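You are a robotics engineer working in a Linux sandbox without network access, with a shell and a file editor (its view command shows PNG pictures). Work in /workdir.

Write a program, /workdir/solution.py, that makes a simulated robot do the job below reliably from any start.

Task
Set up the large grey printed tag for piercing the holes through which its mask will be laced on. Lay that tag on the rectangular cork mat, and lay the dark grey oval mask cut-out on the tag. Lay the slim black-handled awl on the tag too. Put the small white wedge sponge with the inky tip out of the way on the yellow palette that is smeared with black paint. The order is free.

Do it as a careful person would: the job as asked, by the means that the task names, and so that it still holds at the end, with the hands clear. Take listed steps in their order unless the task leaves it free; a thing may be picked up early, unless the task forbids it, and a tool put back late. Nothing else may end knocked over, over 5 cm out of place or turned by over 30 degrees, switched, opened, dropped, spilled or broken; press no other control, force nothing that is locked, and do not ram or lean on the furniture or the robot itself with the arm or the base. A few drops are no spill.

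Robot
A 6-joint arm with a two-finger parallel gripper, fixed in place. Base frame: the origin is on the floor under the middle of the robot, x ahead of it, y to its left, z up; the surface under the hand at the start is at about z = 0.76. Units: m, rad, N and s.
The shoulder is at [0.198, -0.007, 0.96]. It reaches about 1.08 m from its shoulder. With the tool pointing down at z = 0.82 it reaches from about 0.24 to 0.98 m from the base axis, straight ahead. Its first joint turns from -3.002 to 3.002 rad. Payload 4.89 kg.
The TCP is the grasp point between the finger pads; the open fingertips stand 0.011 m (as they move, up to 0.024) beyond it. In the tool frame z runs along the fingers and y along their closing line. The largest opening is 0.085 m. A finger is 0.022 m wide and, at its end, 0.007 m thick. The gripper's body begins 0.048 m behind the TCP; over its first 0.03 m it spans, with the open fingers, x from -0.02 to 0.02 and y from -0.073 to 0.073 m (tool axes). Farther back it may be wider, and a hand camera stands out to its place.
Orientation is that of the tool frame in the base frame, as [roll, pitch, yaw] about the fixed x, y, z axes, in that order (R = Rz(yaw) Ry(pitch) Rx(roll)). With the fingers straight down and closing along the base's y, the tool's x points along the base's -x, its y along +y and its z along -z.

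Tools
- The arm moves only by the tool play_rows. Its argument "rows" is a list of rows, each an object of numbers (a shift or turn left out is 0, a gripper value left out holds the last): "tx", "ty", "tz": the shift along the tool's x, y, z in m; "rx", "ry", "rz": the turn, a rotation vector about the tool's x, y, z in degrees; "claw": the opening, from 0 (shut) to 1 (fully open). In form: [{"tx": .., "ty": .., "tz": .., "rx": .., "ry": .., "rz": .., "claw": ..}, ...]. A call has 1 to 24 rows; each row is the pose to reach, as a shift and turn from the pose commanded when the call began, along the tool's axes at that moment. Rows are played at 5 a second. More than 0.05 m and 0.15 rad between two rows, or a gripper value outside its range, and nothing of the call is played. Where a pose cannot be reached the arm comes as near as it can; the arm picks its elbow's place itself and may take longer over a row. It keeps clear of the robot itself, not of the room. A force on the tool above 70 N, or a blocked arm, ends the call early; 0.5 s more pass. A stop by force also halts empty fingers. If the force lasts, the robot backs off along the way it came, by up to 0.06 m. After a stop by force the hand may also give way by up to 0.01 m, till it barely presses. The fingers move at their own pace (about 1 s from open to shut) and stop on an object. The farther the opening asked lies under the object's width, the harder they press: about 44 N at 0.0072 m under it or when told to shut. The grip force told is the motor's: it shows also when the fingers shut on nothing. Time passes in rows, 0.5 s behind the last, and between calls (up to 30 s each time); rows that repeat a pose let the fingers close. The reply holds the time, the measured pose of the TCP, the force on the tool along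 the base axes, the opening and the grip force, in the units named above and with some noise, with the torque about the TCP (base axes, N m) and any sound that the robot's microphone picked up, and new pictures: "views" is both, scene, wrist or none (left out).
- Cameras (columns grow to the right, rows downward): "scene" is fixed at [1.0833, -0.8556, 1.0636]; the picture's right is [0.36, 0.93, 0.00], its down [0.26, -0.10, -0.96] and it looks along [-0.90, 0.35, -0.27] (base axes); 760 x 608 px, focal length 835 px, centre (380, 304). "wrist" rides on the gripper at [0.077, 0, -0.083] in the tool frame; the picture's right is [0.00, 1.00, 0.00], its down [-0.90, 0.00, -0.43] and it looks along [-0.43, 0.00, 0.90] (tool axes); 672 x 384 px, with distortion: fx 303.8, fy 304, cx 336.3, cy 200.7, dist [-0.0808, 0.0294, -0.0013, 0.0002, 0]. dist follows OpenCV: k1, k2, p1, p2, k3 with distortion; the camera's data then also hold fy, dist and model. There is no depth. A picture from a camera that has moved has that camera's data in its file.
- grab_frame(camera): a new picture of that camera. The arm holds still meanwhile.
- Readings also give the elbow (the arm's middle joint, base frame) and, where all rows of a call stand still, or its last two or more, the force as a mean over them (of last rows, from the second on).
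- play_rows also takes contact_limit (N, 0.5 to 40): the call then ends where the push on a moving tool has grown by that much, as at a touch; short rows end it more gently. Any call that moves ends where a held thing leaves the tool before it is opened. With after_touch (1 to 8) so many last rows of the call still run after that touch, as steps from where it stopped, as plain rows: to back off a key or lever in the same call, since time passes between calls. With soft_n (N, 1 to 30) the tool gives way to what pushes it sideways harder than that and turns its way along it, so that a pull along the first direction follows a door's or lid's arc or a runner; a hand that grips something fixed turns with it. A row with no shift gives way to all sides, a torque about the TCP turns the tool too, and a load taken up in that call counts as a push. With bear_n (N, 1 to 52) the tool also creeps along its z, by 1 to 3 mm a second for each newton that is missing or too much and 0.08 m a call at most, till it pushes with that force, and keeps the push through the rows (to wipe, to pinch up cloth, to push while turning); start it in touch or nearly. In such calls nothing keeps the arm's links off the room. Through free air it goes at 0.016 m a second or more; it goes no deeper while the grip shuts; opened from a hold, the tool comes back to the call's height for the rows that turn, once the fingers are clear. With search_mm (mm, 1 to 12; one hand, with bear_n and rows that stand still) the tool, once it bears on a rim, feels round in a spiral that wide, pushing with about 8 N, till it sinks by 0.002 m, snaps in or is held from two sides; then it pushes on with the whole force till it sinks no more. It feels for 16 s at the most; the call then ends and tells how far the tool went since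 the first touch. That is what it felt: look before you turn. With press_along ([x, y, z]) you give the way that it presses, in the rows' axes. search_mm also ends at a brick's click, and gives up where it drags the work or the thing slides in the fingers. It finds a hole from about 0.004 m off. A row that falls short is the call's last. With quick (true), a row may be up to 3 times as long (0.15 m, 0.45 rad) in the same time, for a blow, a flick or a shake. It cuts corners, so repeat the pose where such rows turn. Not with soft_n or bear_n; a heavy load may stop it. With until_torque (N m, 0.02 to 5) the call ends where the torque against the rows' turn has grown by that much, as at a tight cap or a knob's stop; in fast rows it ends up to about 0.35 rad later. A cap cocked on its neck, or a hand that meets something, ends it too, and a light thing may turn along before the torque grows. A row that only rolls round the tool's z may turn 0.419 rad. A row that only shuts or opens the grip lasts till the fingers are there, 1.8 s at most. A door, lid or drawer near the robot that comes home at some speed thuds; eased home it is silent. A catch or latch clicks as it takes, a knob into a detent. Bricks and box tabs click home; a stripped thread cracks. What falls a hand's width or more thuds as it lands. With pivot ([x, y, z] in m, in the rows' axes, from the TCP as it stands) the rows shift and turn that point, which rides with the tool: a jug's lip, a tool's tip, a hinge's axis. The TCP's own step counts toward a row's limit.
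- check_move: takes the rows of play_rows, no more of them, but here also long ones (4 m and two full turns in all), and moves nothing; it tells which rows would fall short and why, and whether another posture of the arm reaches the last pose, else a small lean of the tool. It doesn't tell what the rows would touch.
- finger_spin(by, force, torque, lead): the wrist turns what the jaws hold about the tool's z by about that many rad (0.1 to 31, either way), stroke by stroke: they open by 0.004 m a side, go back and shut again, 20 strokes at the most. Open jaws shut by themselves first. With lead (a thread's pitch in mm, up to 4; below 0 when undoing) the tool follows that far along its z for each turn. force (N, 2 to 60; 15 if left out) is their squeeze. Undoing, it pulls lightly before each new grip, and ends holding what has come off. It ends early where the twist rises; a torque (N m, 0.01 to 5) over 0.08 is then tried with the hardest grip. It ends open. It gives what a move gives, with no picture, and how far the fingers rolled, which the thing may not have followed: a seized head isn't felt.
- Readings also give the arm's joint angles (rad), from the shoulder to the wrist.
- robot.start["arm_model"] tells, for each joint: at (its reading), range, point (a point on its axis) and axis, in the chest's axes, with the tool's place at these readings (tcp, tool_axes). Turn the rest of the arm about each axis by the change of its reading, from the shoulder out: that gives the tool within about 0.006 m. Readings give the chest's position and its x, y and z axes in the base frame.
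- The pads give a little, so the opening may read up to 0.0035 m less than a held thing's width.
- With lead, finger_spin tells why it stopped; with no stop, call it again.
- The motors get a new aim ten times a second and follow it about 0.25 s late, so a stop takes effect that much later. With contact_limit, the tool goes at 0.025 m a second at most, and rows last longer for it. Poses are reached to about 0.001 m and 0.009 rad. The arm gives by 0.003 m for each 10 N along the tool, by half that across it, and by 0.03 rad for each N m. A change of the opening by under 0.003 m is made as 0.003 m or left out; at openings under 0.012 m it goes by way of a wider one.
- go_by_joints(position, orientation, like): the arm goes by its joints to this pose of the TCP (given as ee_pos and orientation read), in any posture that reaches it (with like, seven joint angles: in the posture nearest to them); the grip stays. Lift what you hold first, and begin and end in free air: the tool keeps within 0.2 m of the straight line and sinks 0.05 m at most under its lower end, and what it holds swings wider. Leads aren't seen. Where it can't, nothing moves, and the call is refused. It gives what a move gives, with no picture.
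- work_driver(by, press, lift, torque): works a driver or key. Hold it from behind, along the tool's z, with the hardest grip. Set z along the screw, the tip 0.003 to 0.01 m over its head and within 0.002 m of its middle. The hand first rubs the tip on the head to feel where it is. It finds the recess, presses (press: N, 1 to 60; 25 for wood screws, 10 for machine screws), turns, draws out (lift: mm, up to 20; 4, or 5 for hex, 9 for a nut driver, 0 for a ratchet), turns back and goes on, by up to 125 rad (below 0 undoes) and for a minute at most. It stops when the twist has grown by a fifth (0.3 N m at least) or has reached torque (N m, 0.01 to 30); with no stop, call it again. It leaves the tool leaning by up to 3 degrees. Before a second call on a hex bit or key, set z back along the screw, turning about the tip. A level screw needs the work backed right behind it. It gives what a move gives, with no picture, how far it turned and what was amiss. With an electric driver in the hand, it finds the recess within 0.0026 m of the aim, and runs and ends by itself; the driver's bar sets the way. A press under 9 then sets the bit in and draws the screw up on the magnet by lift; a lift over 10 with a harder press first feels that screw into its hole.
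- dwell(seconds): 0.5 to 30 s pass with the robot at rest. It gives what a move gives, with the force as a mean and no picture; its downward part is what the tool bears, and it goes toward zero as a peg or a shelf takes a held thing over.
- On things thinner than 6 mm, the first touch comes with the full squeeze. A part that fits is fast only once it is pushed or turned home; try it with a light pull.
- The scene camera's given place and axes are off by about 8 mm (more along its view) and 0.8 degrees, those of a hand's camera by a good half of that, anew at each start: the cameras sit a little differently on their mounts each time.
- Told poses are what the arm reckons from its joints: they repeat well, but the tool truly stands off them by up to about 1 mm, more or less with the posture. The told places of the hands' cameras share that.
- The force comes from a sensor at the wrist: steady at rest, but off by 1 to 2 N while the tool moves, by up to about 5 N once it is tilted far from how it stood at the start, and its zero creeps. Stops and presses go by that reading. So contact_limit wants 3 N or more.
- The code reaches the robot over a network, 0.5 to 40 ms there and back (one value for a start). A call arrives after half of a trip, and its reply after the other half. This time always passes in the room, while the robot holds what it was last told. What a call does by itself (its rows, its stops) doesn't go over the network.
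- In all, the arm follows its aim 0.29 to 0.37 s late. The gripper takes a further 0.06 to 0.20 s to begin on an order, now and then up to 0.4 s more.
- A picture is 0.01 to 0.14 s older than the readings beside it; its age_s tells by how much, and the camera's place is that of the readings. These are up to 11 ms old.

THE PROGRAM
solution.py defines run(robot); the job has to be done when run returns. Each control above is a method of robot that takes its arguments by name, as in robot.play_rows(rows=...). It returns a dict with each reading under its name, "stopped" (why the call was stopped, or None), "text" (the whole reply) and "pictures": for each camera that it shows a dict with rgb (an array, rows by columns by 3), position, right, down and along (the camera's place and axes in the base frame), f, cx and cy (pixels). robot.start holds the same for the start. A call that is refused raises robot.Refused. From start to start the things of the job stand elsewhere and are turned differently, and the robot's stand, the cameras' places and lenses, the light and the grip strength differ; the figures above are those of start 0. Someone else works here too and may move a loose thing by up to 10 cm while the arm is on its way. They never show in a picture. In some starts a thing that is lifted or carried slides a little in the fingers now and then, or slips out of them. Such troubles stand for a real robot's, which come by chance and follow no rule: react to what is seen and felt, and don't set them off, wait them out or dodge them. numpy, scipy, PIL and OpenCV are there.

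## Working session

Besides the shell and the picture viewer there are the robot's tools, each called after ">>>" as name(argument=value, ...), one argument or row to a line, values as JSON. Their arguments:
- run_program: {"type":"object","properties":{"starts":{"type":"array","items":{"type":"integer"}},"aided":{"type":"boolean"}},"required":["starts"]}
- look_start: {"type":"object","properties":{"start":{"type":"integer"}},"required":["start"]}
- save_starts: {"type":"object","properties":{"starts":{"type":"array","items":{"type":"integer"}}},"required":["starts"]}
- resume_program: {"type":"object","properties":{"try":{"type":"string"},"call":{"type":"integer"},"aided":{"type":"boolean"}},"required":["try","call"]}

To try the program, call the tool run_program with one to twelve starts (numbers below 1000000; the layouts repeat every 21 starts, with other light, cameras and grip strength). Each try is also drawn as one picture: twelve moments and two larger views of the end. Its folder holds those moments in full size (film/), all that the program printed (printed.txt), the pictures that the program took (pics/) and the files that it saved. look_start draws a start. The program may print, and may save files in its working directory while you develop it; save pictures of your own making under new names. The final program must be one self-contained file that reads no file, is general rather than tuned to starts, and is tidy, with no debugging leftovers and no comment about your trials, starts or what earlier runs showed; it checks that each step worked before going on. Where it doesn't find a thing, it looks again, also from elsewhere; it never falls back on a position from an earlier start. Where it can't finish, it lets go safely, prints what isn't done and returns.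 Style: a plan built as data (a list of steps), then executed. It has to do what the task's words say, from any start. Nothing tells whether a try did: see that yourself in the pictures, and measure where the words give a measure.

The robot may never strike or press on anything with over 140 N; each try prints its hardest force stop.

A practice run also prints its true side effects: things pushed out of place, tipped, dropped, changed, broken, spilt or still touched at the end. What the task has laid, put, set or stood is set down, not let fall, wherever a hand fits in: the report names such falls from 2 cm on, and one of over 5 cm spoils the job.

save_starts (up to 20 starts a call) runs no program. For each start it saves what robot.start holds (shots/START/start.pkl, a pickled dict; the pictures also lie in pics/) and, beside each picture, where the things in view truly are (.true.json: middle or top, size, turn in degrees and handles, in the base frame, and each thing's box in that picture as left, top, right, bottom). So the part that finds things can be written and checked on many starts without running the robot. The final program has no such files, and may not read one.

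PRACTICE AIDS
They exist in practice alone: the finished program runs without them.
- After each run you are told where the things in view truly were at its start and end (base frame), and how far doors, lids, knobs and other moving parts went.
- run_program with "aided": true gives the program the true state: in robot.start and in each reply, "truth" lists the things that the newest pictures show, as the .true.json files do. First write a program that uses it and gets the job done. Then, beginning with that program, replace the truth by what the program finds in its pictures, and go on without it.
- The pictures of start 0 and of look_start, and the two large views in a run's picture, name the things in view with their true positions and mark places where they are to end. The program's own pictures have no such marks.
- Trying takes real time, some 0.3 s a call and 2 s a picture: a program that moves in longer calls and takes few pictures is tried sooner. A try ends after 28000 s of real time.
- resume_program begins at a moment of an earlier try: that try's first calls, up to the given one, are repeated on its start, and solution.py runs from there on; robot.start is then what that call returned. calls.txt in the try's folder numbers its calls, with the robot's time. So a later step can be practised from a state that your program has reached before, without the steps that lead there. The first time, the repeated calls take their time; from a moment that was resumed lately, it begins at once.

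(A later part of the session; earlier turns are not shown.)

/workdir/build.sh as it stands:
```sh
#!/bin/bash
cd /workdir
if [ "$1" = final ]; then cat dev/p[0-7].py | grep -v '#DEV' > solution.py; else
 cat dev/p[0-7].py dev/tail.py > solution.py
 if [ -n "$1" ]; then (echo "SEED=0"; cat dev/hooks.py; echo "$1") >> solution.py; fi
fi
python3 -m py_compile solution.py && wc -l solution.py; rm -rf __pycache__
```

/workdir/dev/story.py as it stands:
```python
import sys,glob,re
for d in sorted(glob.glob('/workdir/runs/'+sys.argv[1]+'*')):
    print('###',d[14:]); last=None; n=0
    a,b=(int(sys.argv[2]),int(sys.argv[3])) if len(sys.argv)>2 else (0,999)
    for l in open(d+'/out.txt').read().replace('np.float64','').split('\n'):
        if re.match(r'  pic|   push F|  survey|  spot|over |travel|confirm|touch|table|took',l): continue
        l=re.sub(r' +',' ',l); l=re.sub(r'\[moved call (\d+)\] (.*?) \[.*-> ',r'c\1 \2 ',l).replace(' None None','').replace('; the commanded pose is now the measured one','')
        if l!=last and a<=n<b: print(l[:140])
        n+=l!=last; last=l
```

View /workdir/runs/020_start132/film.png

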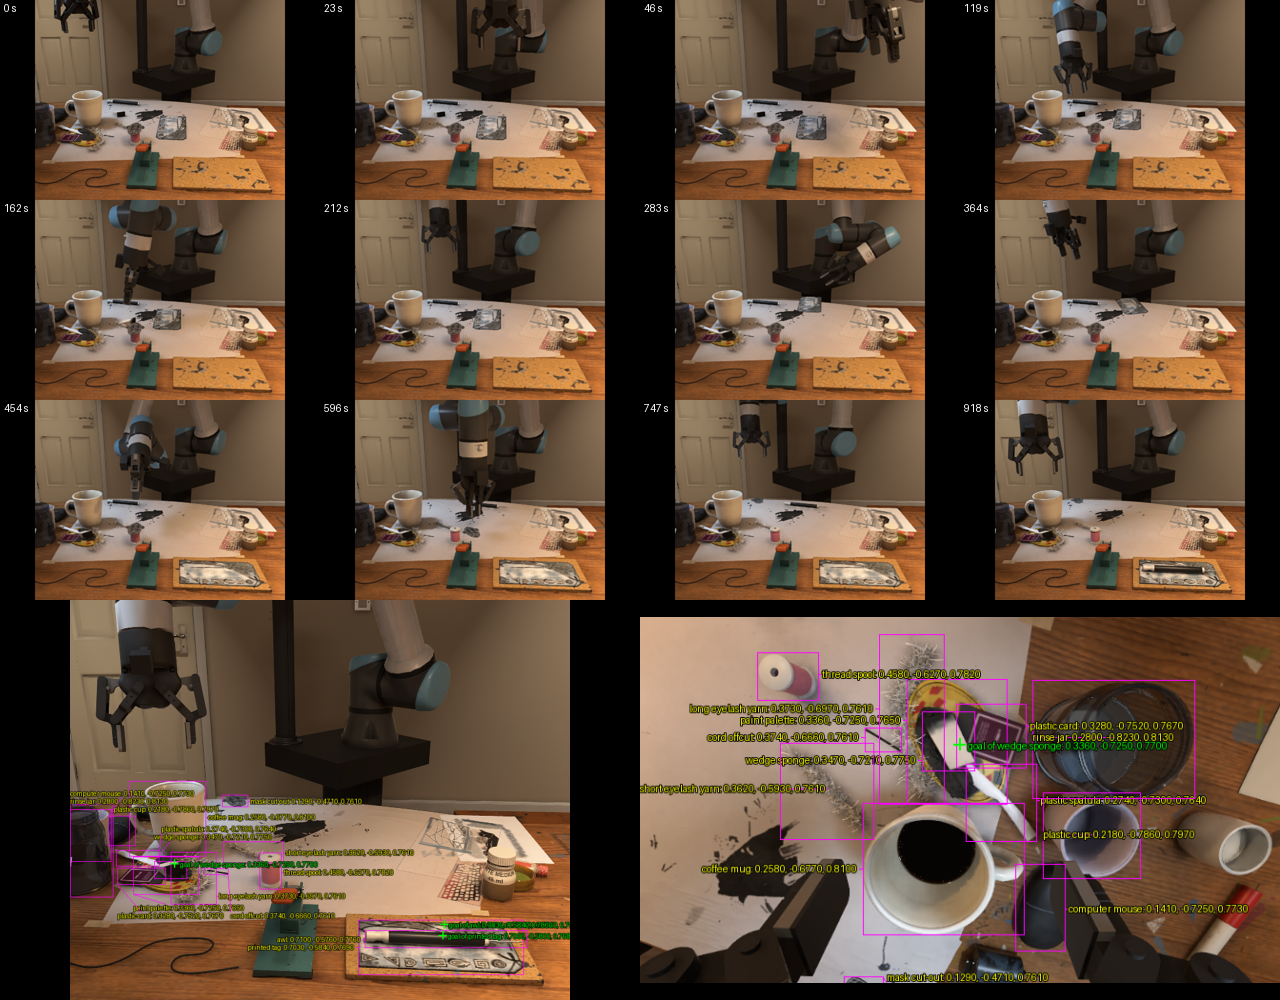

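```bash
cd /workdir && python3 dev/story.py 020_start132 12 62; python3 dev/story.py 020_start130 13 75
```

```text
### 020_start132
== lay the tag on the mat t=186.3
slides cost 1.7 [(133, (0.145))]
 c95 printed tag [ 0.349 -0.394 0.761] -136.0 0
slides cost 1.4 [(133, (0.07))]
 c106 printed tag [ 0.301 -0.342 0.761] -137.0 0
plan tag room 0.0140 cost 0.0025 bite 223 -0.049 -1 lay -45
TEST drop at 0.24
TROUBLE test: the held thing left the tool
 c120 printed tag [ 0.396 -0.393 0.761] -118.0 0
slides cost 2.6 [(152, 0.09), (422, (0.035))]
 c134 printed tag [ 0.316 -0.352 0.761] -118.0 0
slides cost 1.2 [(422, (0.035))]
 c145 printed tag [ 0.332 -0.321 0.761] -118.0 0
plan tag room 0.0140 cost 0.0025 bite 242 -0.049 -1 lay -45
 c153 printed tag [ 0.706 -0.584 0.824] -50.0 42
 c161 printed tag [ 0.703 -0.584 0.769] -46.0 0
overhang tag -0.0089
== lay the mask on the tag t=427.0
plan mask room 0.0120 cost 0.0127 bite 317 0 1 lay 45
TEST drop at 0.37
TROUBLE test: the held thing left the tool
 c179 mask cut-out [ 0.532 -0.575 0.761] -105.0 0
slides cost 3.5 [(526, (0.42))]
plan awl room 0.0140 cost 0.0060 grip cost 0.0000
 c199 awl [ 0.316 -0.375 0.767] 33.0 9
slides cost 3.5 [(526, (0.42))]
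 c212 mask cut-out [ 0.441 -0.553 0.761] -105.0 0
slides cost 3.2 [(526, (0.33))]
 c226 mask cut-out [ 0.338 -0.527 0.761] -106.0 0
slides cost 2.0 [(523, (0.22))]
 STOP call 235 stopped in row 6: the force on the tool passed its limit at 70 N (the readings are from after the stop)
TROUBLE stopped in row 6: the force on the tool passed its limit at 70 N (the readings are from after the stop)
 c240 mask cut-out [ 0.262 -0.505 0.761] -106.0 0
slides cost 1.6 [(526, (0.14))]
 c251 mask cut-out [ 0.202 -0.492 0.761] -109.0 0
slides cost 1.3 [(523, (0.08))]
 c264 mask cut-out [ 0.129 -0.471 0.761] -109.0 0
plan mask room 0.0140 cost 0.0127 bite 341 0 -1 lay 44
TROUBLE the arm fell short
plan mask room 0.0140 cost 0.0127 bite 341 0 -1 lay 44
TROUBLE the arm fell short
plan mask room 0.0140 cost 0.0127 bite 341 0 -1 lay 44
TROUBLE the arm fell short
plan mask room 0.0140 cost 0.0127 bite 343 0 -1 lay 44
TROUBLE the arm fell short
== lay the awl on the tag t=855.1
plan awl room 0.0140 cost -0.0240 grip cost 0.0000
 c328 awl [ 0.711 -0.577 0.801] 43.0 9
 c335 awl [ 0.71 -0.576 0.776] 44.0 9
overhang awl -0.028
### 020_start130
 c98 printed tag [ 0.349 -0.442 0.761] -137.0 0
slides cost 1.5 [(133, (0.1))]
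 c110 printed tag [ 0.28 -0.369 0.761] -137.0 0
plan tag room 0.0140 cost 0.0025 bite 223 -0.049 -1 lay -45
TEST drop at 0.15
TROUBLE test: the held thing left the tool
 c124 printed tag [ 0.32 -0.4 0.761] -119.0 0
slides cost 2.4 [(151, 0.03), (421, (0.045))]
 c136 printed tag [ 0.293 -0.385 0.761] -119.0 0
slides cost 1.2 [(421, (0.045))]
 c147 printed tag [ 0.315 -0.346 0.761] -119.0 0
plan tag room 0.0140 cost 0.0025 bite 241 -0.049 -1 lay -45
 c155 printed tag [ 0.671 -0.619 0.822] -50.0 42
 c164 printed tag [ 0.667 -0.619 0.769] -45.0 0
overhang tag -0.0086
== lay the mask on the tag t=437.2
plan mask room 0.0121 cost 0.0134 bite 317 0 1 lay -120
TEST drop at 0.68
TROUBLE test: the held thing left the tool
 c182 mask cut-out [ 0.594 -0.59 0.767] -178.0 11
 c182 thread spool [ 0.421 -0.662 0.782] -135.0 0
slides cost 11.4 [(453, 0.03), (543, (0.57))]
plan awl room 0.0140 cost 0.0039 grip cost 0.0000
 c201 awl [ 0.205 -0.463 0.767] -154.0 27
slides cost 11.0 [(453, 0.03), (543, (0.565))]
 c211 printed tag [ 0.667 -0.604 0.769] -43.0 0
 c211 mask cut-out [ 0.593 -0.577 0.766] -176.0 9
slides cost 12.7 [(455, 0.03), (545, (0.575))]
 c223 mask cut-out [ 0.59 -0.566 0.765] -174.0 7
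slides cost 20.8 [(460, 0.06), (550, (0.575))]
 c236 printed tag [ 0.667 -0.6 0.769] -43.0 0
 c236 cork piercing mat [ 0.664 -0.611 0.768] -135.0 None
 c236 mask cut-out [ 0.589 -0.562 0.765] -174.0 7
slides cost 20.8 [(460, 0.06), (550, (0.57))]
slides cost 18.1 [(460, 0.06), (550, (0.57))]
slides cost 14.4 [(458, 0.03), (548, (0.575))]
 c274 mask cut-out [ 0.587 -0.557 0.765] -174.0 7
slides cost 10.6 [(455, 0.03), (545, (0.55))]
 c286 mask cut-out [ 0.587 -0.555 0.761] -175.0 0
slides cost 10.2 [(455, 0.03), (545, (0.545))]
 c298 mask cut-out [ 0.582 -0.564 0.761] 171.0 0
 c298 brick stencil [ 0.588 -0.419 0.76 ]
slides cost 10.5 [(443, 0.03), (533, (0.47))]
plan awl room 0.0140 cost 0.0061 grip cost 0.0000
 c316 awl [ 0.324 -0.371 0.767] -155.0 27
slides cost 10.5 [(443, 0.03), (533, (0.47))]
 c327 mask cut-out [ 0.586 -0.539 0.761] 171.0 0
slides cost 4.4 [(533, (0.475))]
TROUBLE the fingers cannot get under the mask
 c342 mask cut-out [ 0.474 -0.526 0.761] 168.0 0
 c344 leaf stencil [ 0.512 -0.359 0.761]
slides cost 2.6 [(528, (0.345))]
 c357 mask cut-out [ 0.368 -0.505 0.761] 169.0 0
slides cost 2.1 [(531, (0.24))]
 c370 mask cut-out [ 0.255 -0.487 0.761] 171.0 0
slides cost 1.5 [(531, (0.13))]
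 c381 mask cut-out [ 0.134 -0.467 0.761] 173.0 0
slides cost 1.0 [(445, (0.01))]
 c391 mask cut-out [ 0.134 -0.46 0.761] 173.0 0
plan mask room 0.0140 cost 0.0137 bite 353 0.019 -1 lay -43
TROUBLE the arm fell short
plan mask room 0.0140 cost 0.0137 bite 355 0.019 -1 lay -43
```

```bash
cd /workdir && grep -B12 -A4 'STOP call 235' runs/020_start132/out.txt | cut -c1-140; sed -n '227,237p' runs/020_start132/calls.txt; grep -h 'push F' runs/020_start13[02]/out.txt | awk '{printf "%s ",$3}'; echo; sed -n '262,267p' runs/020_start132/calls.txt; cp solution.py /tmp/keep.py; ./build.sh "
def run(robot):
    w=Worker(robot); a=w.arm; print(np.round(a.aim.at,3),a.chain.base)
    for yaw,at in ((-19,[0.10,-0.46,0.775]),(-137,[0.33,-0.32,0.775])):
        g=Pose(np.array(at),slanted(np.radians(yaw),0.61,-1),0.028); w.centre[2]=0.76
        way=w.route(g.moved(UP*0.08),0.9,0); way=way[1::len(way)//8+1]+way[-2:]+[g]
        t=time.time(); r=robot.check_move(rows=[a.row(p) for p in way]); print(len(way),time.time()-t,{k:v for k,v in r.items() if k not in ('pictures',)})
import time
"
```

```text
   push F 7.7 z 0.7858
     [moved call 226] mask cut-out [ 0.441 -0.553  0.761] -> [ 0.338 -0.527  0.761] -106.0 0
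  pic 62
  spot mask 0.65 [ 0.3405 -0.5271  0.7603] -17 err 2mm
slides cost 2.0 [(523, np.float64(0.22))]
  pic 63
  spot awl 0.76 [ 0.3054 -0.3782  0.7603] 34 err 11mm
  pic 64
confirm mask 0.98
   push F 1.0 z 0.7859
   push F 7.1 z 0.7858
   push F 9.4 z 0.7857
  STOP call 235 stopped in row 6: the force on the tool passed its limit at 70 N (the readings are from after the stop); the commanded pose 
TROUBLE stopped in row 6: the force on the tool passed its limit at 70 N (the readings are from after the stop); the commanded pose is now t
     [moved call 240] mask cut-out [ 0.338 -0.527  0.761] -> [ 0.262 -0.505  0.761] -106.0 0
  pic 65
  spot tag 0.76 [ 0.7033 -0.5839  0.7683] 44 err 0mm
227 614.6 s play_rows
228 614.6 s grab_frame
229 626.1 s play_rows
230 626.2 s grab_frame
231 627.6 s play_rows
232 629.5 s play_rows
233 632.0 s play_rows
234 634.4 s play_rows
235 636.0 s play_rows
236 637.3 s play_rows
237 639.4 s play_rows
0.7 3.7 0.7 0.5 2.8 3.5 0.4 -0.6 2.4 1.0 0.8 0.3 0.1 1.1 0.3 0.1 -0.6 1.2 1.4 0.3 0.5 0.1 3.7 9.3 0.3 6.4 9.2 0.9 5.7 9.9 9.9 0.6 6.2 10.0 22.1 -0.3 0.9 4.5 0.1 2.4 -0.1 3.1 3.2 0.2 3.1 0.4 3.7 8.5 1.7 2.9 7.7 1.0 7.1 9.4 0.8 5.4 -0.6 5.5 8.9 
262 715.3 s play_rows
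263 717.2 s play_rows
264 717.2 s grab_frame
265 724.7 s play_rows
266 729.3 s play_rows
267 730.4 s play_rows
1586 solution.py
```

>>> resume_program(
  try="020_start132",
  call=3,
)

```text
start 132: the program crashed; ended at 3 s after 0 calls; force stops 0; side effects: none; picture: runs/021_start132/film.png
truly, at the start (base frame, m): printed tag middle [0.455, -0.482, 0.761], turned -137.0 degrees; cork piercing mat top [0.7, -0.58, 0.768], turned -135.0 degrees; mask cut-out middle [0.46, -0.629, 0.804], turned -135.0 degrees; awl middle [0.196, -0.468, 0.767], turned 33.0 degrees; wedge sponge middle [0.265, -0.553, 0.767]; paint palette middle [0.336, -0.725, 0.765], turned -135.0 degrees; rubber roller middle [0.109, -0.643, 0.777], turned to -0.0 degrees (shut 0.0, open 360.0); ink roller middle [0.077, -0.611, 0.77], turned -135.0 degrees; coffee mug middle [0.258, -0.677, 0.81], turned -127.0 degrees; computer mouse middle [0.141, -0.725, 0.773], turned -135.0 degrees; plastic cup middle [0.218, -0.786, 0.797], turned -135.0 degrees; plastic spatula middle [0.274, -0.73, 0.764], turned -135.0 degrees; rinse jar middle [0.28, -0.823, 0.813], turned -135.0 degrees; short eyelash yarn middle [0.362, -0.593, 0.761]; plastic card middle [0.328, -0.752, 0.767], turned -135.0 degrees; cord offcut middle [0.374, -0.666, 0.761]
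truly, at the end (base frame, m): printed tag middle [0.455, -0.482, 0.761], turned -137.0 degrees; cork piercing mat top [0.7, -0.58, 0.768], turned -135.0 degrees; mask cut-out middle [0.46, -0.629, 0.804], turned -135.0 degrees; awl middle [0.196, -0.468, 0.767], turned 33.0 degrees; wedge sponge middle [0.265, -0.553, 0.767]; paint palette middle [0.336, -0.725, 0.765], turned -135.0 degrees; ink roller middle [0.077, -0.611, 0.77], turned -135.0 degrees; rubber roller middle [0.109, -0.643, 0.777], turned to -0.0 degrees (shut 0.0, open 360.0); coffee mug middle [0.258, -0.677, 0.81], turned -127.0 degrees; computer mouse middle [0.141, -0.725, 0.773], turned -135.0 degrees; short eyelash yarn middle [0.362, -0.593, 0.761]; plastic spatula middle [0.274, -0.73, 0.764], turned -135.0 degrees; plastic cup middle [0.218, -0.786, 0.797], turned -135.0 degrees; cord offcut middle [0.374, -0.666, 0.761]; long eyelash yarn middle [0.373, -0.697, 0.761]
truly, parts that move: rubber roller turns from 0 (shut) to 360 (open) degrees: -0 at the start, -0 to -0 on the way, -0 at the end
Traceback (most recent call last):
  File "solution.py", line 1580, in run
    w=Worker(robot); a=w.arm; print(np.round(a.aim.at,3),a.chain.base)
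  File "solution.py", line 982, in __init__
    scene = robot.start["pictures"]["scene"]
            ~~~~~~~~~~~~~~~~~~~~~~~^^^^^^^^^
KeyError: 'scene'
```

```bash
cd /workdir; ls; ls dev; wc -l dev/p*.py; cat dev/build.sh 2>/dev/null || cat build.sh
```

```text
build.sh
dev
pics
runs
shots
solution.py
start0
tab.py
aided.py
base.py
brief.py
ed.py
hooks.py
lib.py
ortho.py
p0.py
p1.py
p2.py
p3.py
p4.py
p5.py
p6.py
p7.py
sheet.py
story.py
sum.sh
tail.py
   58 dev/p0.py
  201 dev/p1.py
  231 dev/p2.py
  173 dev/p3.py
  111 dev/p4.py
  184 dev/p5.py
  235 dev/p6.py
  308 dev/p7.py
 1501 total
#!/bin/bash
cd /workdir
if [ "$1" = final ]; then cat dev/p[0-7].py | grep -v '#DEV' > solution.py; else
 cat dev/p[0-7].py dev/tail.py > solution.py
 if [ -n "$1" ]; then (echo "SEED=0"; cat dev/hooks.py; echo "$1") >> solution.py; fi
fi
python3 -m py_compile solution.py && wc -l solution.py; rm -rf __pycache__
```

```bash
cd /workdir/dev; cat p0.py p3.py
```

```text
"""Set up the printed tag for piercing.

The sponge goes onto the palette, the tag onto the cork mat, and the mask and
the awl onto the tag.  Everything is found in the wrist camera's pictures.
Thin cards are taken by their faces where they overhang their support.
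"""
import functools
import itertools
from dataclasses import dataclass

import cv2
import numpy as np
from scipy import ndimage
from scipy.optimize import least_squares
from scipy.spatial.transform import Rotation

UP = np.array([0.0, 0.0, 1.0])
TABLE_GUESS = 0.76
FULL_OPENING = 0.085
CAMERA_AT = np.array([0.077, 0.0, -0.083])
CAMERA_TILT = np.radians(25.5)


class Trouble(Exception):
    """A step did not work out; the message says what was seen or felt."""


# ---------------------------------------------------------------- geometry

def heading(angle):
    return np.array([np.cos(angle), np.sin(angle), 0.0])


def bearing(vector):
    return float(np.arctan2(vector[1], vector[0]))


def wrap(angle, period=2 * np.pi):
    return (angle + period / 2) % period - period / 2


def turn(rotation_vector):
    return Rotation.from_rotvec(rotation_vector).as_matrix()


def turn_between(first, second):
    """Rotation vector from one orientation to another, in the first one's axes."""
    return Rotation.from_matrix(first.T @ second).as_rotvec()


def at_height(point, z):
    return np.array([point[0], point[1], z])


def gap(first, second):
    """Horizontal distance."""
    return float(np.hypot(first[0] - second[0], first[1] - second[1]))


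# --------------------------------------------------------------------- arm

JOINT_SPARE = np.array([0.15, 0.15, 0.27, 0.15, 0.15, 0.15])


@dataclass
class Pose:
    """The TCP's place, the tool's axes and the opening of the fingers."""
    at: np.ndarray
    axes: np.ndarray
    opening: float

    def moved(self, shift):
        return Pose(self.at + shift, self.axes, self.opening)

    def opened(self, opening):
        return Pose(self.at, self.axes, opening)

    def world(self, points):
        return self.at + points @ self.axes.T

    def is_near(self, other, distance, angle):
        return np.linalg.norm(self.at - other.at) < distance and np.linalg.norm(turn_between(self.axes, other.axes)) < angle


def downward(yaw):
    """Fingers straight down, the camera on the side that yaw points to."""
    return np.column_stack([heading(yaw), heading(yaw - np.pi / 2), -UP])


def slanted(yaw, pitch, side):
    """One finger over the other, pointing along yaw and down by pitch; side +1 has the camera on the left."""
    x, z = side * heading(yaw + np.pi / 2), heading(yaw) * np.cos(pitch) - UP * np.sin(pitch)
    return np.column_stack([x, np.cross(z, x), z])


def finger_reach(opening):
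    """How far the fingertips stand beyond the TCP; they swing on links."""
    return np.sqrt(0.0575 ** 2 - (0.037 - (FULL_OPENING - opening) / 2) ** 2) - 0.033


def hand_balls(opening):
    """The hand as balls (x, y, z, radius) in the tool frame."""
    half, tip = opening / 2, finger_reach(opening)
    finger = [(x, half + 0.004, tip - back, 0.005) for x in (-0.006, 0.006) for back in (0.005, 0.015, 0.025)]
    finger += [(0, half + 0.011, tip - 0.04, 0.014), (0, 0.6 * half + 0.03, tip - 0.065, 0.017), (0, 0.056, -0.068, 0.018)]
    balls = finger + [(x, -y, z, r) for x, y, z, r in finger]
    balls += [(0, 0, -0.085, 0.04), (0, 0, -0.125, 0.042), (0, 0, -0.17, 0.042)]
    balls += [(0.08, 0, -0.094, 0.024), (0.05, 0, -0.108, 0.012), (-0.046, 0, -0.085, 0.019), (-0.046, 0, -0.103, 0.019)]
    return np.array(balls)


class Chain:
    """The arm's kinematics, from the model that the robot gives."""

    def __init__(self, start):
        model = start["arm_model"]
        chest, chest_axes = np.array(start["chest position"]), np.array(start["chest axes"])
        real = [k for k, axis in enumerate(model["axis"]) if np.any(axis)]
        self.real, self.home = real, np.array(model["at"])[real]
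        self.low, self.high = np.array(model["range"])[real].T
        self.points = chest + np.array(model["point"])[real] @ chest_axes
        self.axes = np.array(model["axis"])[real] @ chest_axes
        self.axes /= np.linalg.norm(self.axes, axis=1, keepdims=True)
        self.tcp = chest + np.array(model["tcp"]) @ chest_axes
        self.tool = Rotation.from_euler("xyz", start["orientation"]).as_matrix()
        self.base = at_height(self.points[0], 0)

    def forward(self, angles):
        """The TCP, the tool's axes, and each joint's point and axis."""
        rotation, shift, points, axes = np.eye(3), np.zeros(3), [], []
        for step, point, axis in zip(turn(self.axes * (angles - self.home)[:, None]), self.points, self.axes):
            points.append(rotation @ point + shift)
            axes.append(rotation @ axis)
            rotation = rotation @ step
            shift = points[-1] - rotation @ point
        return rotation @ self.tcp + shift, rotation @ self.tool, np.array(points), np.array(axes)

    def solve(self, pose, spare=0.0):
        """Joint angles in the start's posture, or None if they are not within their ranges by spare."""
        angles = self.home.copy()
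        angles[0] += wrap(bearing(pose.at - self.base) - bearing(self.tcp - self.base))
        axes = self.forward(angles)[1]
        angles[5] += turn_between(axes, pose.axes)[2]
        for _ in range(30):
            tcp, axes, points, joint_axes = self.forward(angles)
            error = np.concatenate([pose.at - tcp, axes @ turn_between(axes, pose.axes)])
            if np.abs(error).max() < 1e-4:
                angles[5] = wrap(angles[5])
                return angles if np.all((angles > self.low + spare) & (angles < self.high - spare)) else None
            jacobian = np.vstack([np.cross(joint_axes, tcp - points).T, joint_axes.T])
            change = np.linalg.solve(jacobian.T @ jacobian + 1e-5 * np.eye(6), jacobian.T @ error)
            angles += change * min(1.0, 0.4 / np.abs(change).max())
            angles[2] = max(angles[2], 0.02)
        return None

    def reaches(self, *poses):
        return all(self.solve(pose, JOINT_SPARE) is not None for pose in poses)

    def wrist_balls(self, angles):
        points = self.forward(angles)[2]
        return np.column_stack([points[3:5], [0.065, 0.065]])


class Arm:
    """Moves the tool through poses given in the base frame."""

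    def __init__(self, robot):
        self.robot = robot
        self.chain = Chain(robot.start)
        self.reading = robot.start
        self.aim = self.pose
        self.blocked = []

    @property
    def pose(self):
        axes = Rotation.from_euler("xyz", self.reading["orientation"]).as_matrix()
        return Pose(np.array(self.reading["ee_pos"]), axes, min(self.reading["opening"], FULL_OPENING))

    def raised(self, pose, floor):
        """The pose lifted toward the floor as far as the arm reaches, and its joint angles."""
        for rise in np.linspace(max(floor - pose.at[2], 0), 0, 6):
            angles = self.chain.solve(pose.moved(UP * rise), JOINT_SPARE / 2)
            if angles is not None:
                return pose.moved(UP * rise), angles
        return pose, np.array(self.reading["joint angles"])[self.chain.real]

    def settle(self):
        """Reckon further moves from where the tool really is."""
        self.aim = self.pose.opened(self.aim.opening)

    def steps(self, way, stride, swing):
        poses, last = [], self.aim
        for pose in way:
            rotation = turn_between(last.axes, pose.axes)
            count = int(max(np.linalg.norm(pose.at - last.at) / stride, np.linalg.norm(rotation) / swing)) + 1
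            for part in np.arange(1, count + 1) / count:
                poses.append(Pose(last.at + (pose.at - last.at) * part, last.axes @ turn(rotation * part),
                                  last.opening + (pose.opening - last.opening) * part))
            last = pose
        return poses

    def row(self, pose):
        shift = (pose.at - self.aim.at) @ self.aim.axes
        rotation = np.degrees(turn_between(self.aim.axes, pose.axes))
        values = (*shift, *rotation, np.clip(pose.opening / FULL_OPENING, 0, 1))
        return dict(zip(("tx", "ty", "tz", "rx", "ry", "rz", "claw"), map(float, values)))

    def play(self, way, stride=0.04, swing=0.13, **options):
        """Go through the poses; returns why the robot stopped early, or None."""
        poses = self.steps(way, stride, swing)
        for first in range(0, len(poses), 24):
            part = poses[first:first + 24]
            self.reading = self.robot.play_rows(rows=[self.row(pose) for pose in part], **options)
            self.aim = part[-1]
            stopped = self.reading["stopped"]
            if not stopped and not self.pose.is_near(self.aim, 0.01, 0.08):
                stopped = "the arm fell short"
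            if stopped:
                self.settle()
                return stopped
        return None

    def move(self, *way, **options):
        stopped = self.play(way, **options)
        if stopped:
            if "left the tool" not in stopped:
                self.blocked.append(self.pose)
            raise Trouble(stopped)

    def set_opening(self, opening):
        self.move(*[self.aim.opened(opening)] * 3)
```

```bash
cd /workdir/dev; cat p4.py p5.py
```

```text
# ------------------------------------------------------------------- bench

class Bench:
    """The table's top and edge, what stands on it, and where the job's things were last seen."""

    def __init__(self, views, centre):
        self.table = centre[2]
        self.grid = Grid(centre, 0.54, 0.002)
        self.places = {}
        maps = cues(views, self.grid)
        white = np.percentile(maps["light"][maps["seen"] > 0], 90)
        dark = cv2.morphologyEx((blur(maps["light"], 1) < white - 1.0).astype(np.uint8), cv2.MORPH_OPEN, disc(15))
        patches = ndimage.label(dark)[0]
        floor = patches == 1 + np.bincount(patches.ravel())[1:].argmax()
        self.insets = (ndimage.distance_transform_edt(~floor) - ndimage.distance_transform_edt(floor)) * self.grid.pitch
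        self.heights = relief(views, self.grid) * (self.insets > 0.012)
        light, paint = maps["light"], cv2.dilate(shrink(maps["dark"] > 0.5, 5).astype(np.uint8), disc(17))
        self.contours = blur(np.abs(blur(light, 0.6) - blur(light, 1.6)), 0.8) > 0.0125
        self.strewn = self.contours & (self.insets > 0.015) & (paint == 0)
        self.gather()

    def gather(self):
        """The tops of what stands on the table as points, and a map of what lies flat on it: not specks or paint."""
        tops = cv2.dilate(self.heights, np.ones((2, 2)))[::2, ::2]
        rows, cols = np.nonzero(tops > 0.013)
        self.clutter = self.grid.world(2 * cols - 0.5, 2 * rows - 0.5) + UP * tops[rows, cols, None]
        patches = ndimage.label(cv2.dilate(self.strewn.astype(np.uint8), disc(1)), np.ones((3, 3)))[0]
        large = self.strewn & (np.bincount(patches.ravel())[patches] > 450)
        self.litter = cv2.dilate(cv2.morphologyEx(large.astype(np.float32), cv2.MORPH_CLOSE, disc(20)), disc(3))

    def read(self, layer, points):
        col, row = np.moveaxis(self.grid.pixel(points), -1, 0)
        return ndimage.map_coordinates(layer, [np.atleast_1d(row), np.atleast_1d(col)], order=1, mode="nearest")

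    def inset(self, points):
        """How far points lie inside the table's edge; negative beyond it."""
        return self.read(self.insets, points)

    def take_out(self, place):
        """Remove a thing of the job from the maps; what holds it up stays under its middle."""
        covered = self.grid.stencil(place.outline, 0.014)
        self.heights[covered & (self.heights < place.top - self.table + 0.015)] = 0
        self.strewn[covered] = False
        if self.is_raised(place):
            middle = np.rint(self.grid.pixel(place.at)).astype(int)
            cv2.circle(self.heights, tuple(map(int, middle)), 7, place.at[2] - self.table, -1)
        self.gather()

    def is_raised(self, place):
        return place.at[2] > self.table + 0.02

    def supports(self, thing):
        """The places of the things that this one may lie on."""
        under = {TAG: [MAT], MASK: [TAG, MAT], AWL: [TAG, MAT], SPONGE: [PALETTE, TAG, MAT]}.get(thing, [])
        return [self.places[other] for other in under if other in self.places]

    def level(self, thing, point):
        """The height of what a thing lies on at that point."""
        return max([self.table] + [place.top for place in self.supports(thing) if place.depth(point)[0] > 0])

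    def taken(self, points, *ignored):
        """Which of the points on the table are covered by something."""
        covered = (self.read(self.litter, points) > 0.5) | (self.read(self.heights, points) > 0.007)
        for thing, place in self.places.items():
            if thing not in ignored:
                covered |= place.depth(points) > -0.004
        return covered

    def obstacles(self, *ignored):
        loose = [place.filled() + UP * thing.thickness for thing, place in self.places.items()
                 if thing not in ignored and place.top > self.table + 0.012]
        return np.vstack([self.clutter] + loose)

    def over_table(self, balls):
        """The least room between the balls and the table."""
        return float(np.min(np.hypot(np.maximum(balls[:, 2] - self.table, 0),
                                     np.maximum(-self.inset(balls[:, :3]), 0)) - balls[:, 3]))

    def raised_spots(self):
        """Middles of level patches above the table."""
        for height in np.arange(0.012, 0.1, 0.003):
            patches, count = ndimage.label(np.abs(self.heights - height) < 0.002)
            for index in np.nonzero(np.bincount(patches.ravel())[1:] > 60)[0] + 1:
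                row, col = ndimage.center_of_mass(patches == index)
                yield self.grid.world(col, row) + UP * height

    def search(self, thing, views):
        """The best fit of a thing anywhere on the table."""
        fits = [find(thing, views, self.grid.centre, 0.46)]
        fits += [find(thing, views, at_height(under.at, under.top), under.thing.radius) for under in self.supports(thing)]
        if thing is MASK:
            fits += [find(thing, views, spot, 0.03) for spot in self.raised_spots()]
        return max(fits, key=lambda place: place.score)


def room(balls, tops):
    """The least room between balls and upright pins with these tops; 5 cm at the most."""
    low, high = (balls[:, :3] - balls[:, 3:] - 0.05).min(0), (balls[:, :3] + balls[:, 3:] + 0.05).max(0)
    tops = tops[np.all(tops > low, 1) & np.all(tops[:, :2] < high[:2], 1)]
    if not len(tops):
        return 0.05
    offsets = balls[:, None, :3] - tops
    offsets[..., 2] = np.maximum(offsets[..., 2], 0)
    return float(min(0.05, (np.linalg.norm(offsets, axis=2).min(1) - balls[:, 3]).min()))


def balls_at(pose, load=None):
    """The hand's balls, and those of what it holds, in the base frame."""
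    balls = hand_balls(pose.opening) if load is None else np.vstack([hand_balls(pose.opening), load])
    return np.column_stack([pose.world(balls[:, :3]), balls[:, 3]])

# ------------------------------------------------------------------- grips

def placed(pose, place):
    """A pose given in a thing's own axes, for the thing at that place."""
    spin = turn(UP * place.yaw)
    return Pose(place.at + spin @ pose.at, spin @ pose.axes, pose.opening)


def leaning(yaw, roll, tilt):
    return downward(yaw) @ turn(np.radians([roll, tilt, 0]))


def standing(point, axes, openings, floor):
    """The pose whose axis runs through the point and whose fingertips come down to the floor at these openings."""
    lowest = min((axes @ [x, y * (opening / 2 + 0.007), finger_reach(opening)])[2]
                 for x in (-0.011, 0.011) for y in (-1, 1) for opening in openings)
    return Pose(point + axes[:, 2] * (floor - lowest - point[2]) / axes[2, 2], axes, openings[0])


@dataclass
class Pinch:
    """A grip from above across a thick thing; poses are in the thing's own axes."""
    thing: Thing
    pose: Pose
    shut: float
    release: float
    cost: float

    @property
    def carrying(self):
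        return self.pose.opened(self.shut)

    @property
    def load(self):
        middle = Place(self.thing, UP * self.thing.thickness / 2, 0).filled()
        return np.column_stack([(middle - self.pose.at) @ self.pose.axes, np.full(len(middle), self.thing.thickness / 2)])

    def taking(self):
        return [self.pose.moved(UP * 0.07), self.pose.moved(UP * 0.03), self.pose]

    def laying(self):
        return [self.pose.opened(self.release).moved(UP * rise) for rise in (0.06, 0.03, 0)]


def pinches(thing):
    along, wide, shut, release = {AWL: (0.0, 0.03, 0.0, 0.022), SPONGE: (0.005, 0.042, 0.016, 0.036)}[thing]
    rolls = (0, 4, -4, 8, -8, 12, -12) if thing is AWL else (0, 7, -7, 13, -13, 18, -18)
    for yaw, roll, tilt in itertools.product((0, np.pi), rolls, (0, 12, -12, 24, -24)):
        pose = standing(np.array([along, 0, 0.007]), leaning(yaw, roll, tilt), (wide, shut or thing.width), 0.0015)
        yield Pinch(thing, pose, shut, release, 0.0003 * abs(roll) + 0.0002 * abs(tilt))


class Bite:
    """A grip by the faces of a card, at a rim that overhangs; poses are in the card's own axes."""
    SCOOP_PITCH, LAY_PITCH, LEAVE_PITCH = np.radians([35, 42, 62])
    WIDE, DEPTH = 0.028, 0.017
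    shut = 0.0

    def __init__(self, thing, yaw, aside, side):
        self.thing, self.yaw, self.aside, self.side = thing, yaw, aside, side
        self.ahead, self.left = heading(yaw), heading(yaw + np.pi / 2)
        rim = trace(thing.outline)[0]
        along, across = rim @ self.ahead[:2], rim @ self.left[:2]
        near = along[np.abs(across - aside) < 0.011].min()
        self.rim, self.span = self.ahead * near + self.left * aside, along.max() - near
        self.cost = 0.05 * abs(aside)

    def under(self, point, pitch, opening, depth):
        """The pose with this point on the lower pad, depth behind its tip."""
        axes = slanted(self.yaw, pitch, self.side)
        normal = self.ahead * np.sin(pitch) + UP * np.cos(pitch)
        return Pose(point + axes[:, 2] * (depth - finger_reach(opening)) + normal * opening / 2, axes, opening)

    def tipped(self, angle, span=None):
        """Where the rim is when the card is tipped up about a line span ahead of it."""
        return self.rim + (span or self.span) * (self.ahead * (1 - np.cos(angle)) + UP * np.sin(angle))

    @property
    def carrying(self):
        return self.under(self.tipped(self.LAY_PITCH), self.LAY_PITCH, 0, self.DEPTH - 0.001)

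    @property
    def load(self):
        points = Place(self.thing, -self.rim, 0).filled(0.012)
        ahead = points @ self.ahead + finger_reach(0) - self.DEPTH
        return np.column_stack([self.side * points @ self.left, 0 * ahead, ahead, np.full(len(ahead), 0.002)])

    def taking(self):
        pose = self.under(self.rim, self.SCOOP_PITCH, self.WIDE, self.DEPTH)
        beside = pose.moved(-self.ahead * 0.027)
        return [beside.moved(UP * 0.08), beside, pose]

    def shutting(self, on_post):
        """Shut and tip the card up.  On a narrow post it is tipped as the fingers close, so that the post stays."""
        pitch = self.SCOOP_PITCH
        if on_post:
            stages = [(4, 0.024), (8, 0.02), (12, 0.016), (16, 0.012), (28, 0), (35, 0)]
            return [self.under(self.tipped(np.radians(angle), 0.68 * self.span), pitch, opening, self.DEPTH)
                    for angle, opening in stages]
        angles = np.linspace(min(self.WIDE / 2 / self.span, pitch), pitch, 4)[1:]
        return [self.taking()[-1].opened(0)] * 3 + [self.under(self.tipped(a), pitch, 0, self.DEPTH) for a in angles]

    def letting_down(self):
        """With the far edge down and the fingers open: lower the rim, then slip the finger out from under it."""
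        pitch, depth = self.LAY_PITCH, self.DEPTH - 0.001
        lowest = np.arcsin(min((depth * np.sin(pitch) + 0.007 * np.cos(pitch) + 0.002) / self.span, 0.6))
        way = [self.under(self.tipped(angle), pitch, self.WIDE, depth)
               for angle in np.linspace(max(pitch - self.WIDE / 2 / self.span, lowest), lowest, 8)]
        tip = self.tipped(lowest) + way[0].axes[:, 2] * depth
        way += [self.under(tip, angle, self.WIDE, 0) for angle in np.linspace(pitch, self.LEAVE_PITCH, 7)]
        return way + [way[-1].moved(-self.ahead * 0.025)]

    def laying(self):
        way = self.letting_down()
        return [self.carrying.moved(UP * 0.03), way[0], way[7], way[-1], way[-1].moved(UP * 0.06)]

    def aimed(self, goal):
        """Where to aim: a card creeps ahead as it is let down, and turns if it is held off its middle."""
        creep = heading(goal.yaw + self.yaw) * 0.04 * self.span
        return Place(self.thing, goal.at - creep, goal.yaw + 2.3 * self.aside)


def bites(thing):
    for quarter, side in itertools.product(range(4), (-1, 1)):
        breadth = thing.length if quarter % 2 else thing.width
        outmost = breadth / 2 - min(0.02, breadth / 6)
        for aside in (0, outmost, -outmost, 0.75 * outmost, -0.75 * outmost):
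            yield Bite(thing, quarter * np.pi / 2, aside, side)


# ------------------------------------------------------------------- goals

def on_paint(worker):
    """Places for the sponge on the palette's paint, clear of what else lies there; each with its cost."""
    palette = worker.bench.places[PALETTE]
    grid = Grid(palette.at + UP * PALETTE.rise, PALETTE.radius, 0.002)
    maps = cues([worker.seen_in[PALETTE]], grid)
    points = grid.world(*np.nonzero(maps["black"].T > 0.5))
    paint = points[palette.depth(points) > 0.004]
    middle = at_height(paint.mean(0) if len(paint) > 50 else palette.at, palette.top)
    for shift, yaw in itertools.product((0, 0.008, -0.008, 0.016, -0.016), np.radians(np.arange(0, 360, 20))):
        yield (0.15 * abs(shift) + 0.008 * abs(np.sin(yaw)),
               Place(SPONGE, middle + heading(palette.yaw) * shift, palette.yaw + yaw))


def square_on_mat(worker):
    mat = worker.bench.places[MAT]
    for along, yaw in itertools.product((0, 0.008, -0.008), (0, np.pi)):
        yield 0.6 * abs(along), Place(TAG, at_height(mat.world([along, 0]), mat.top), mat.yaw + yaw)


def on_far_half(worker):
    """Places for the mask that leave the near strip of the tag to the awl."""
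    tag = worker.bench.places[TAG]
    away = heading(tag.yaw + np.pi / 2)
    away *= np.sign(away @ (tag.at - worker.arm.chain.base))
    for along, yaw in itertools.product((0, 0.025, -0.025), np.radians(np.arange(0, 360, 15))):
        breadth = np.abs(MASK.outline @ [np.sin(yaw), np.cos(yaw)]).max()
        shift = heading(tag.yaw) * along + away * max(TAG.width / 2 - breadth - 0.005, 0)
        yield 0.05 * abs(along) + 0.5 * breadth, Place(MASK, at_height(tag.at + shift, tag.top), tag.yaw + yaw)


def beside_mask(worker):
    """Places for the awl along the tag, between the mask and the tag's rim."""
    tag, mask = worker.bench.places[TAG], worker.bench.places.get(MASK)
    for aside, yaw in itertools.product(np.arange(-0.032, 0.033, 0.002), (0, np.pi)):
        spare = TAG.width / 2 - abs(aside)
        if mask is not None and tag.depth(mask.at)[0] > -0.03:
            across = tag.own(mask.outline)[:, 1]
            spare = min(spare, max(aside - across.max(), across.min() - aside) - 0.003)
        yield 0.02 - spare, Place(AWL, at_height(tag.world([0, aside]), tag.top), tag.yaw + yaw)


def out_of_the_way(bench, place, keep_clear):
    """Bare places on the table near a thing that has to make way."""
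    steps = np.arange(-0.24, 0.241, 0.03)
    others = np.vstack([keep_clear] + [other.filled() for thing, other in bench.places.items() if thing is not place.thing])
    for x, y, yaw in itertools.product(steps, steps, np.radians([0, 35, -35, 70, -70])):
        spot = Place(place.thing, at_height(place.at + [x, y, 0], bench.table), place.yaw + yaw)
        points = spot.filled(0.012)
        if bench.inset(points).min() > 0.025 and bench.read(bench.heights, points).max() < 0.005:
            if room(np.column_stack([points, np.zeros(len(points))]), others + UP) > 0.035:
                yield 0.04 * np.hypot(x, y) + 0.002 * abs(yaw) + 0.04 * bench.read(bench.litter, points).mean(), spot
```

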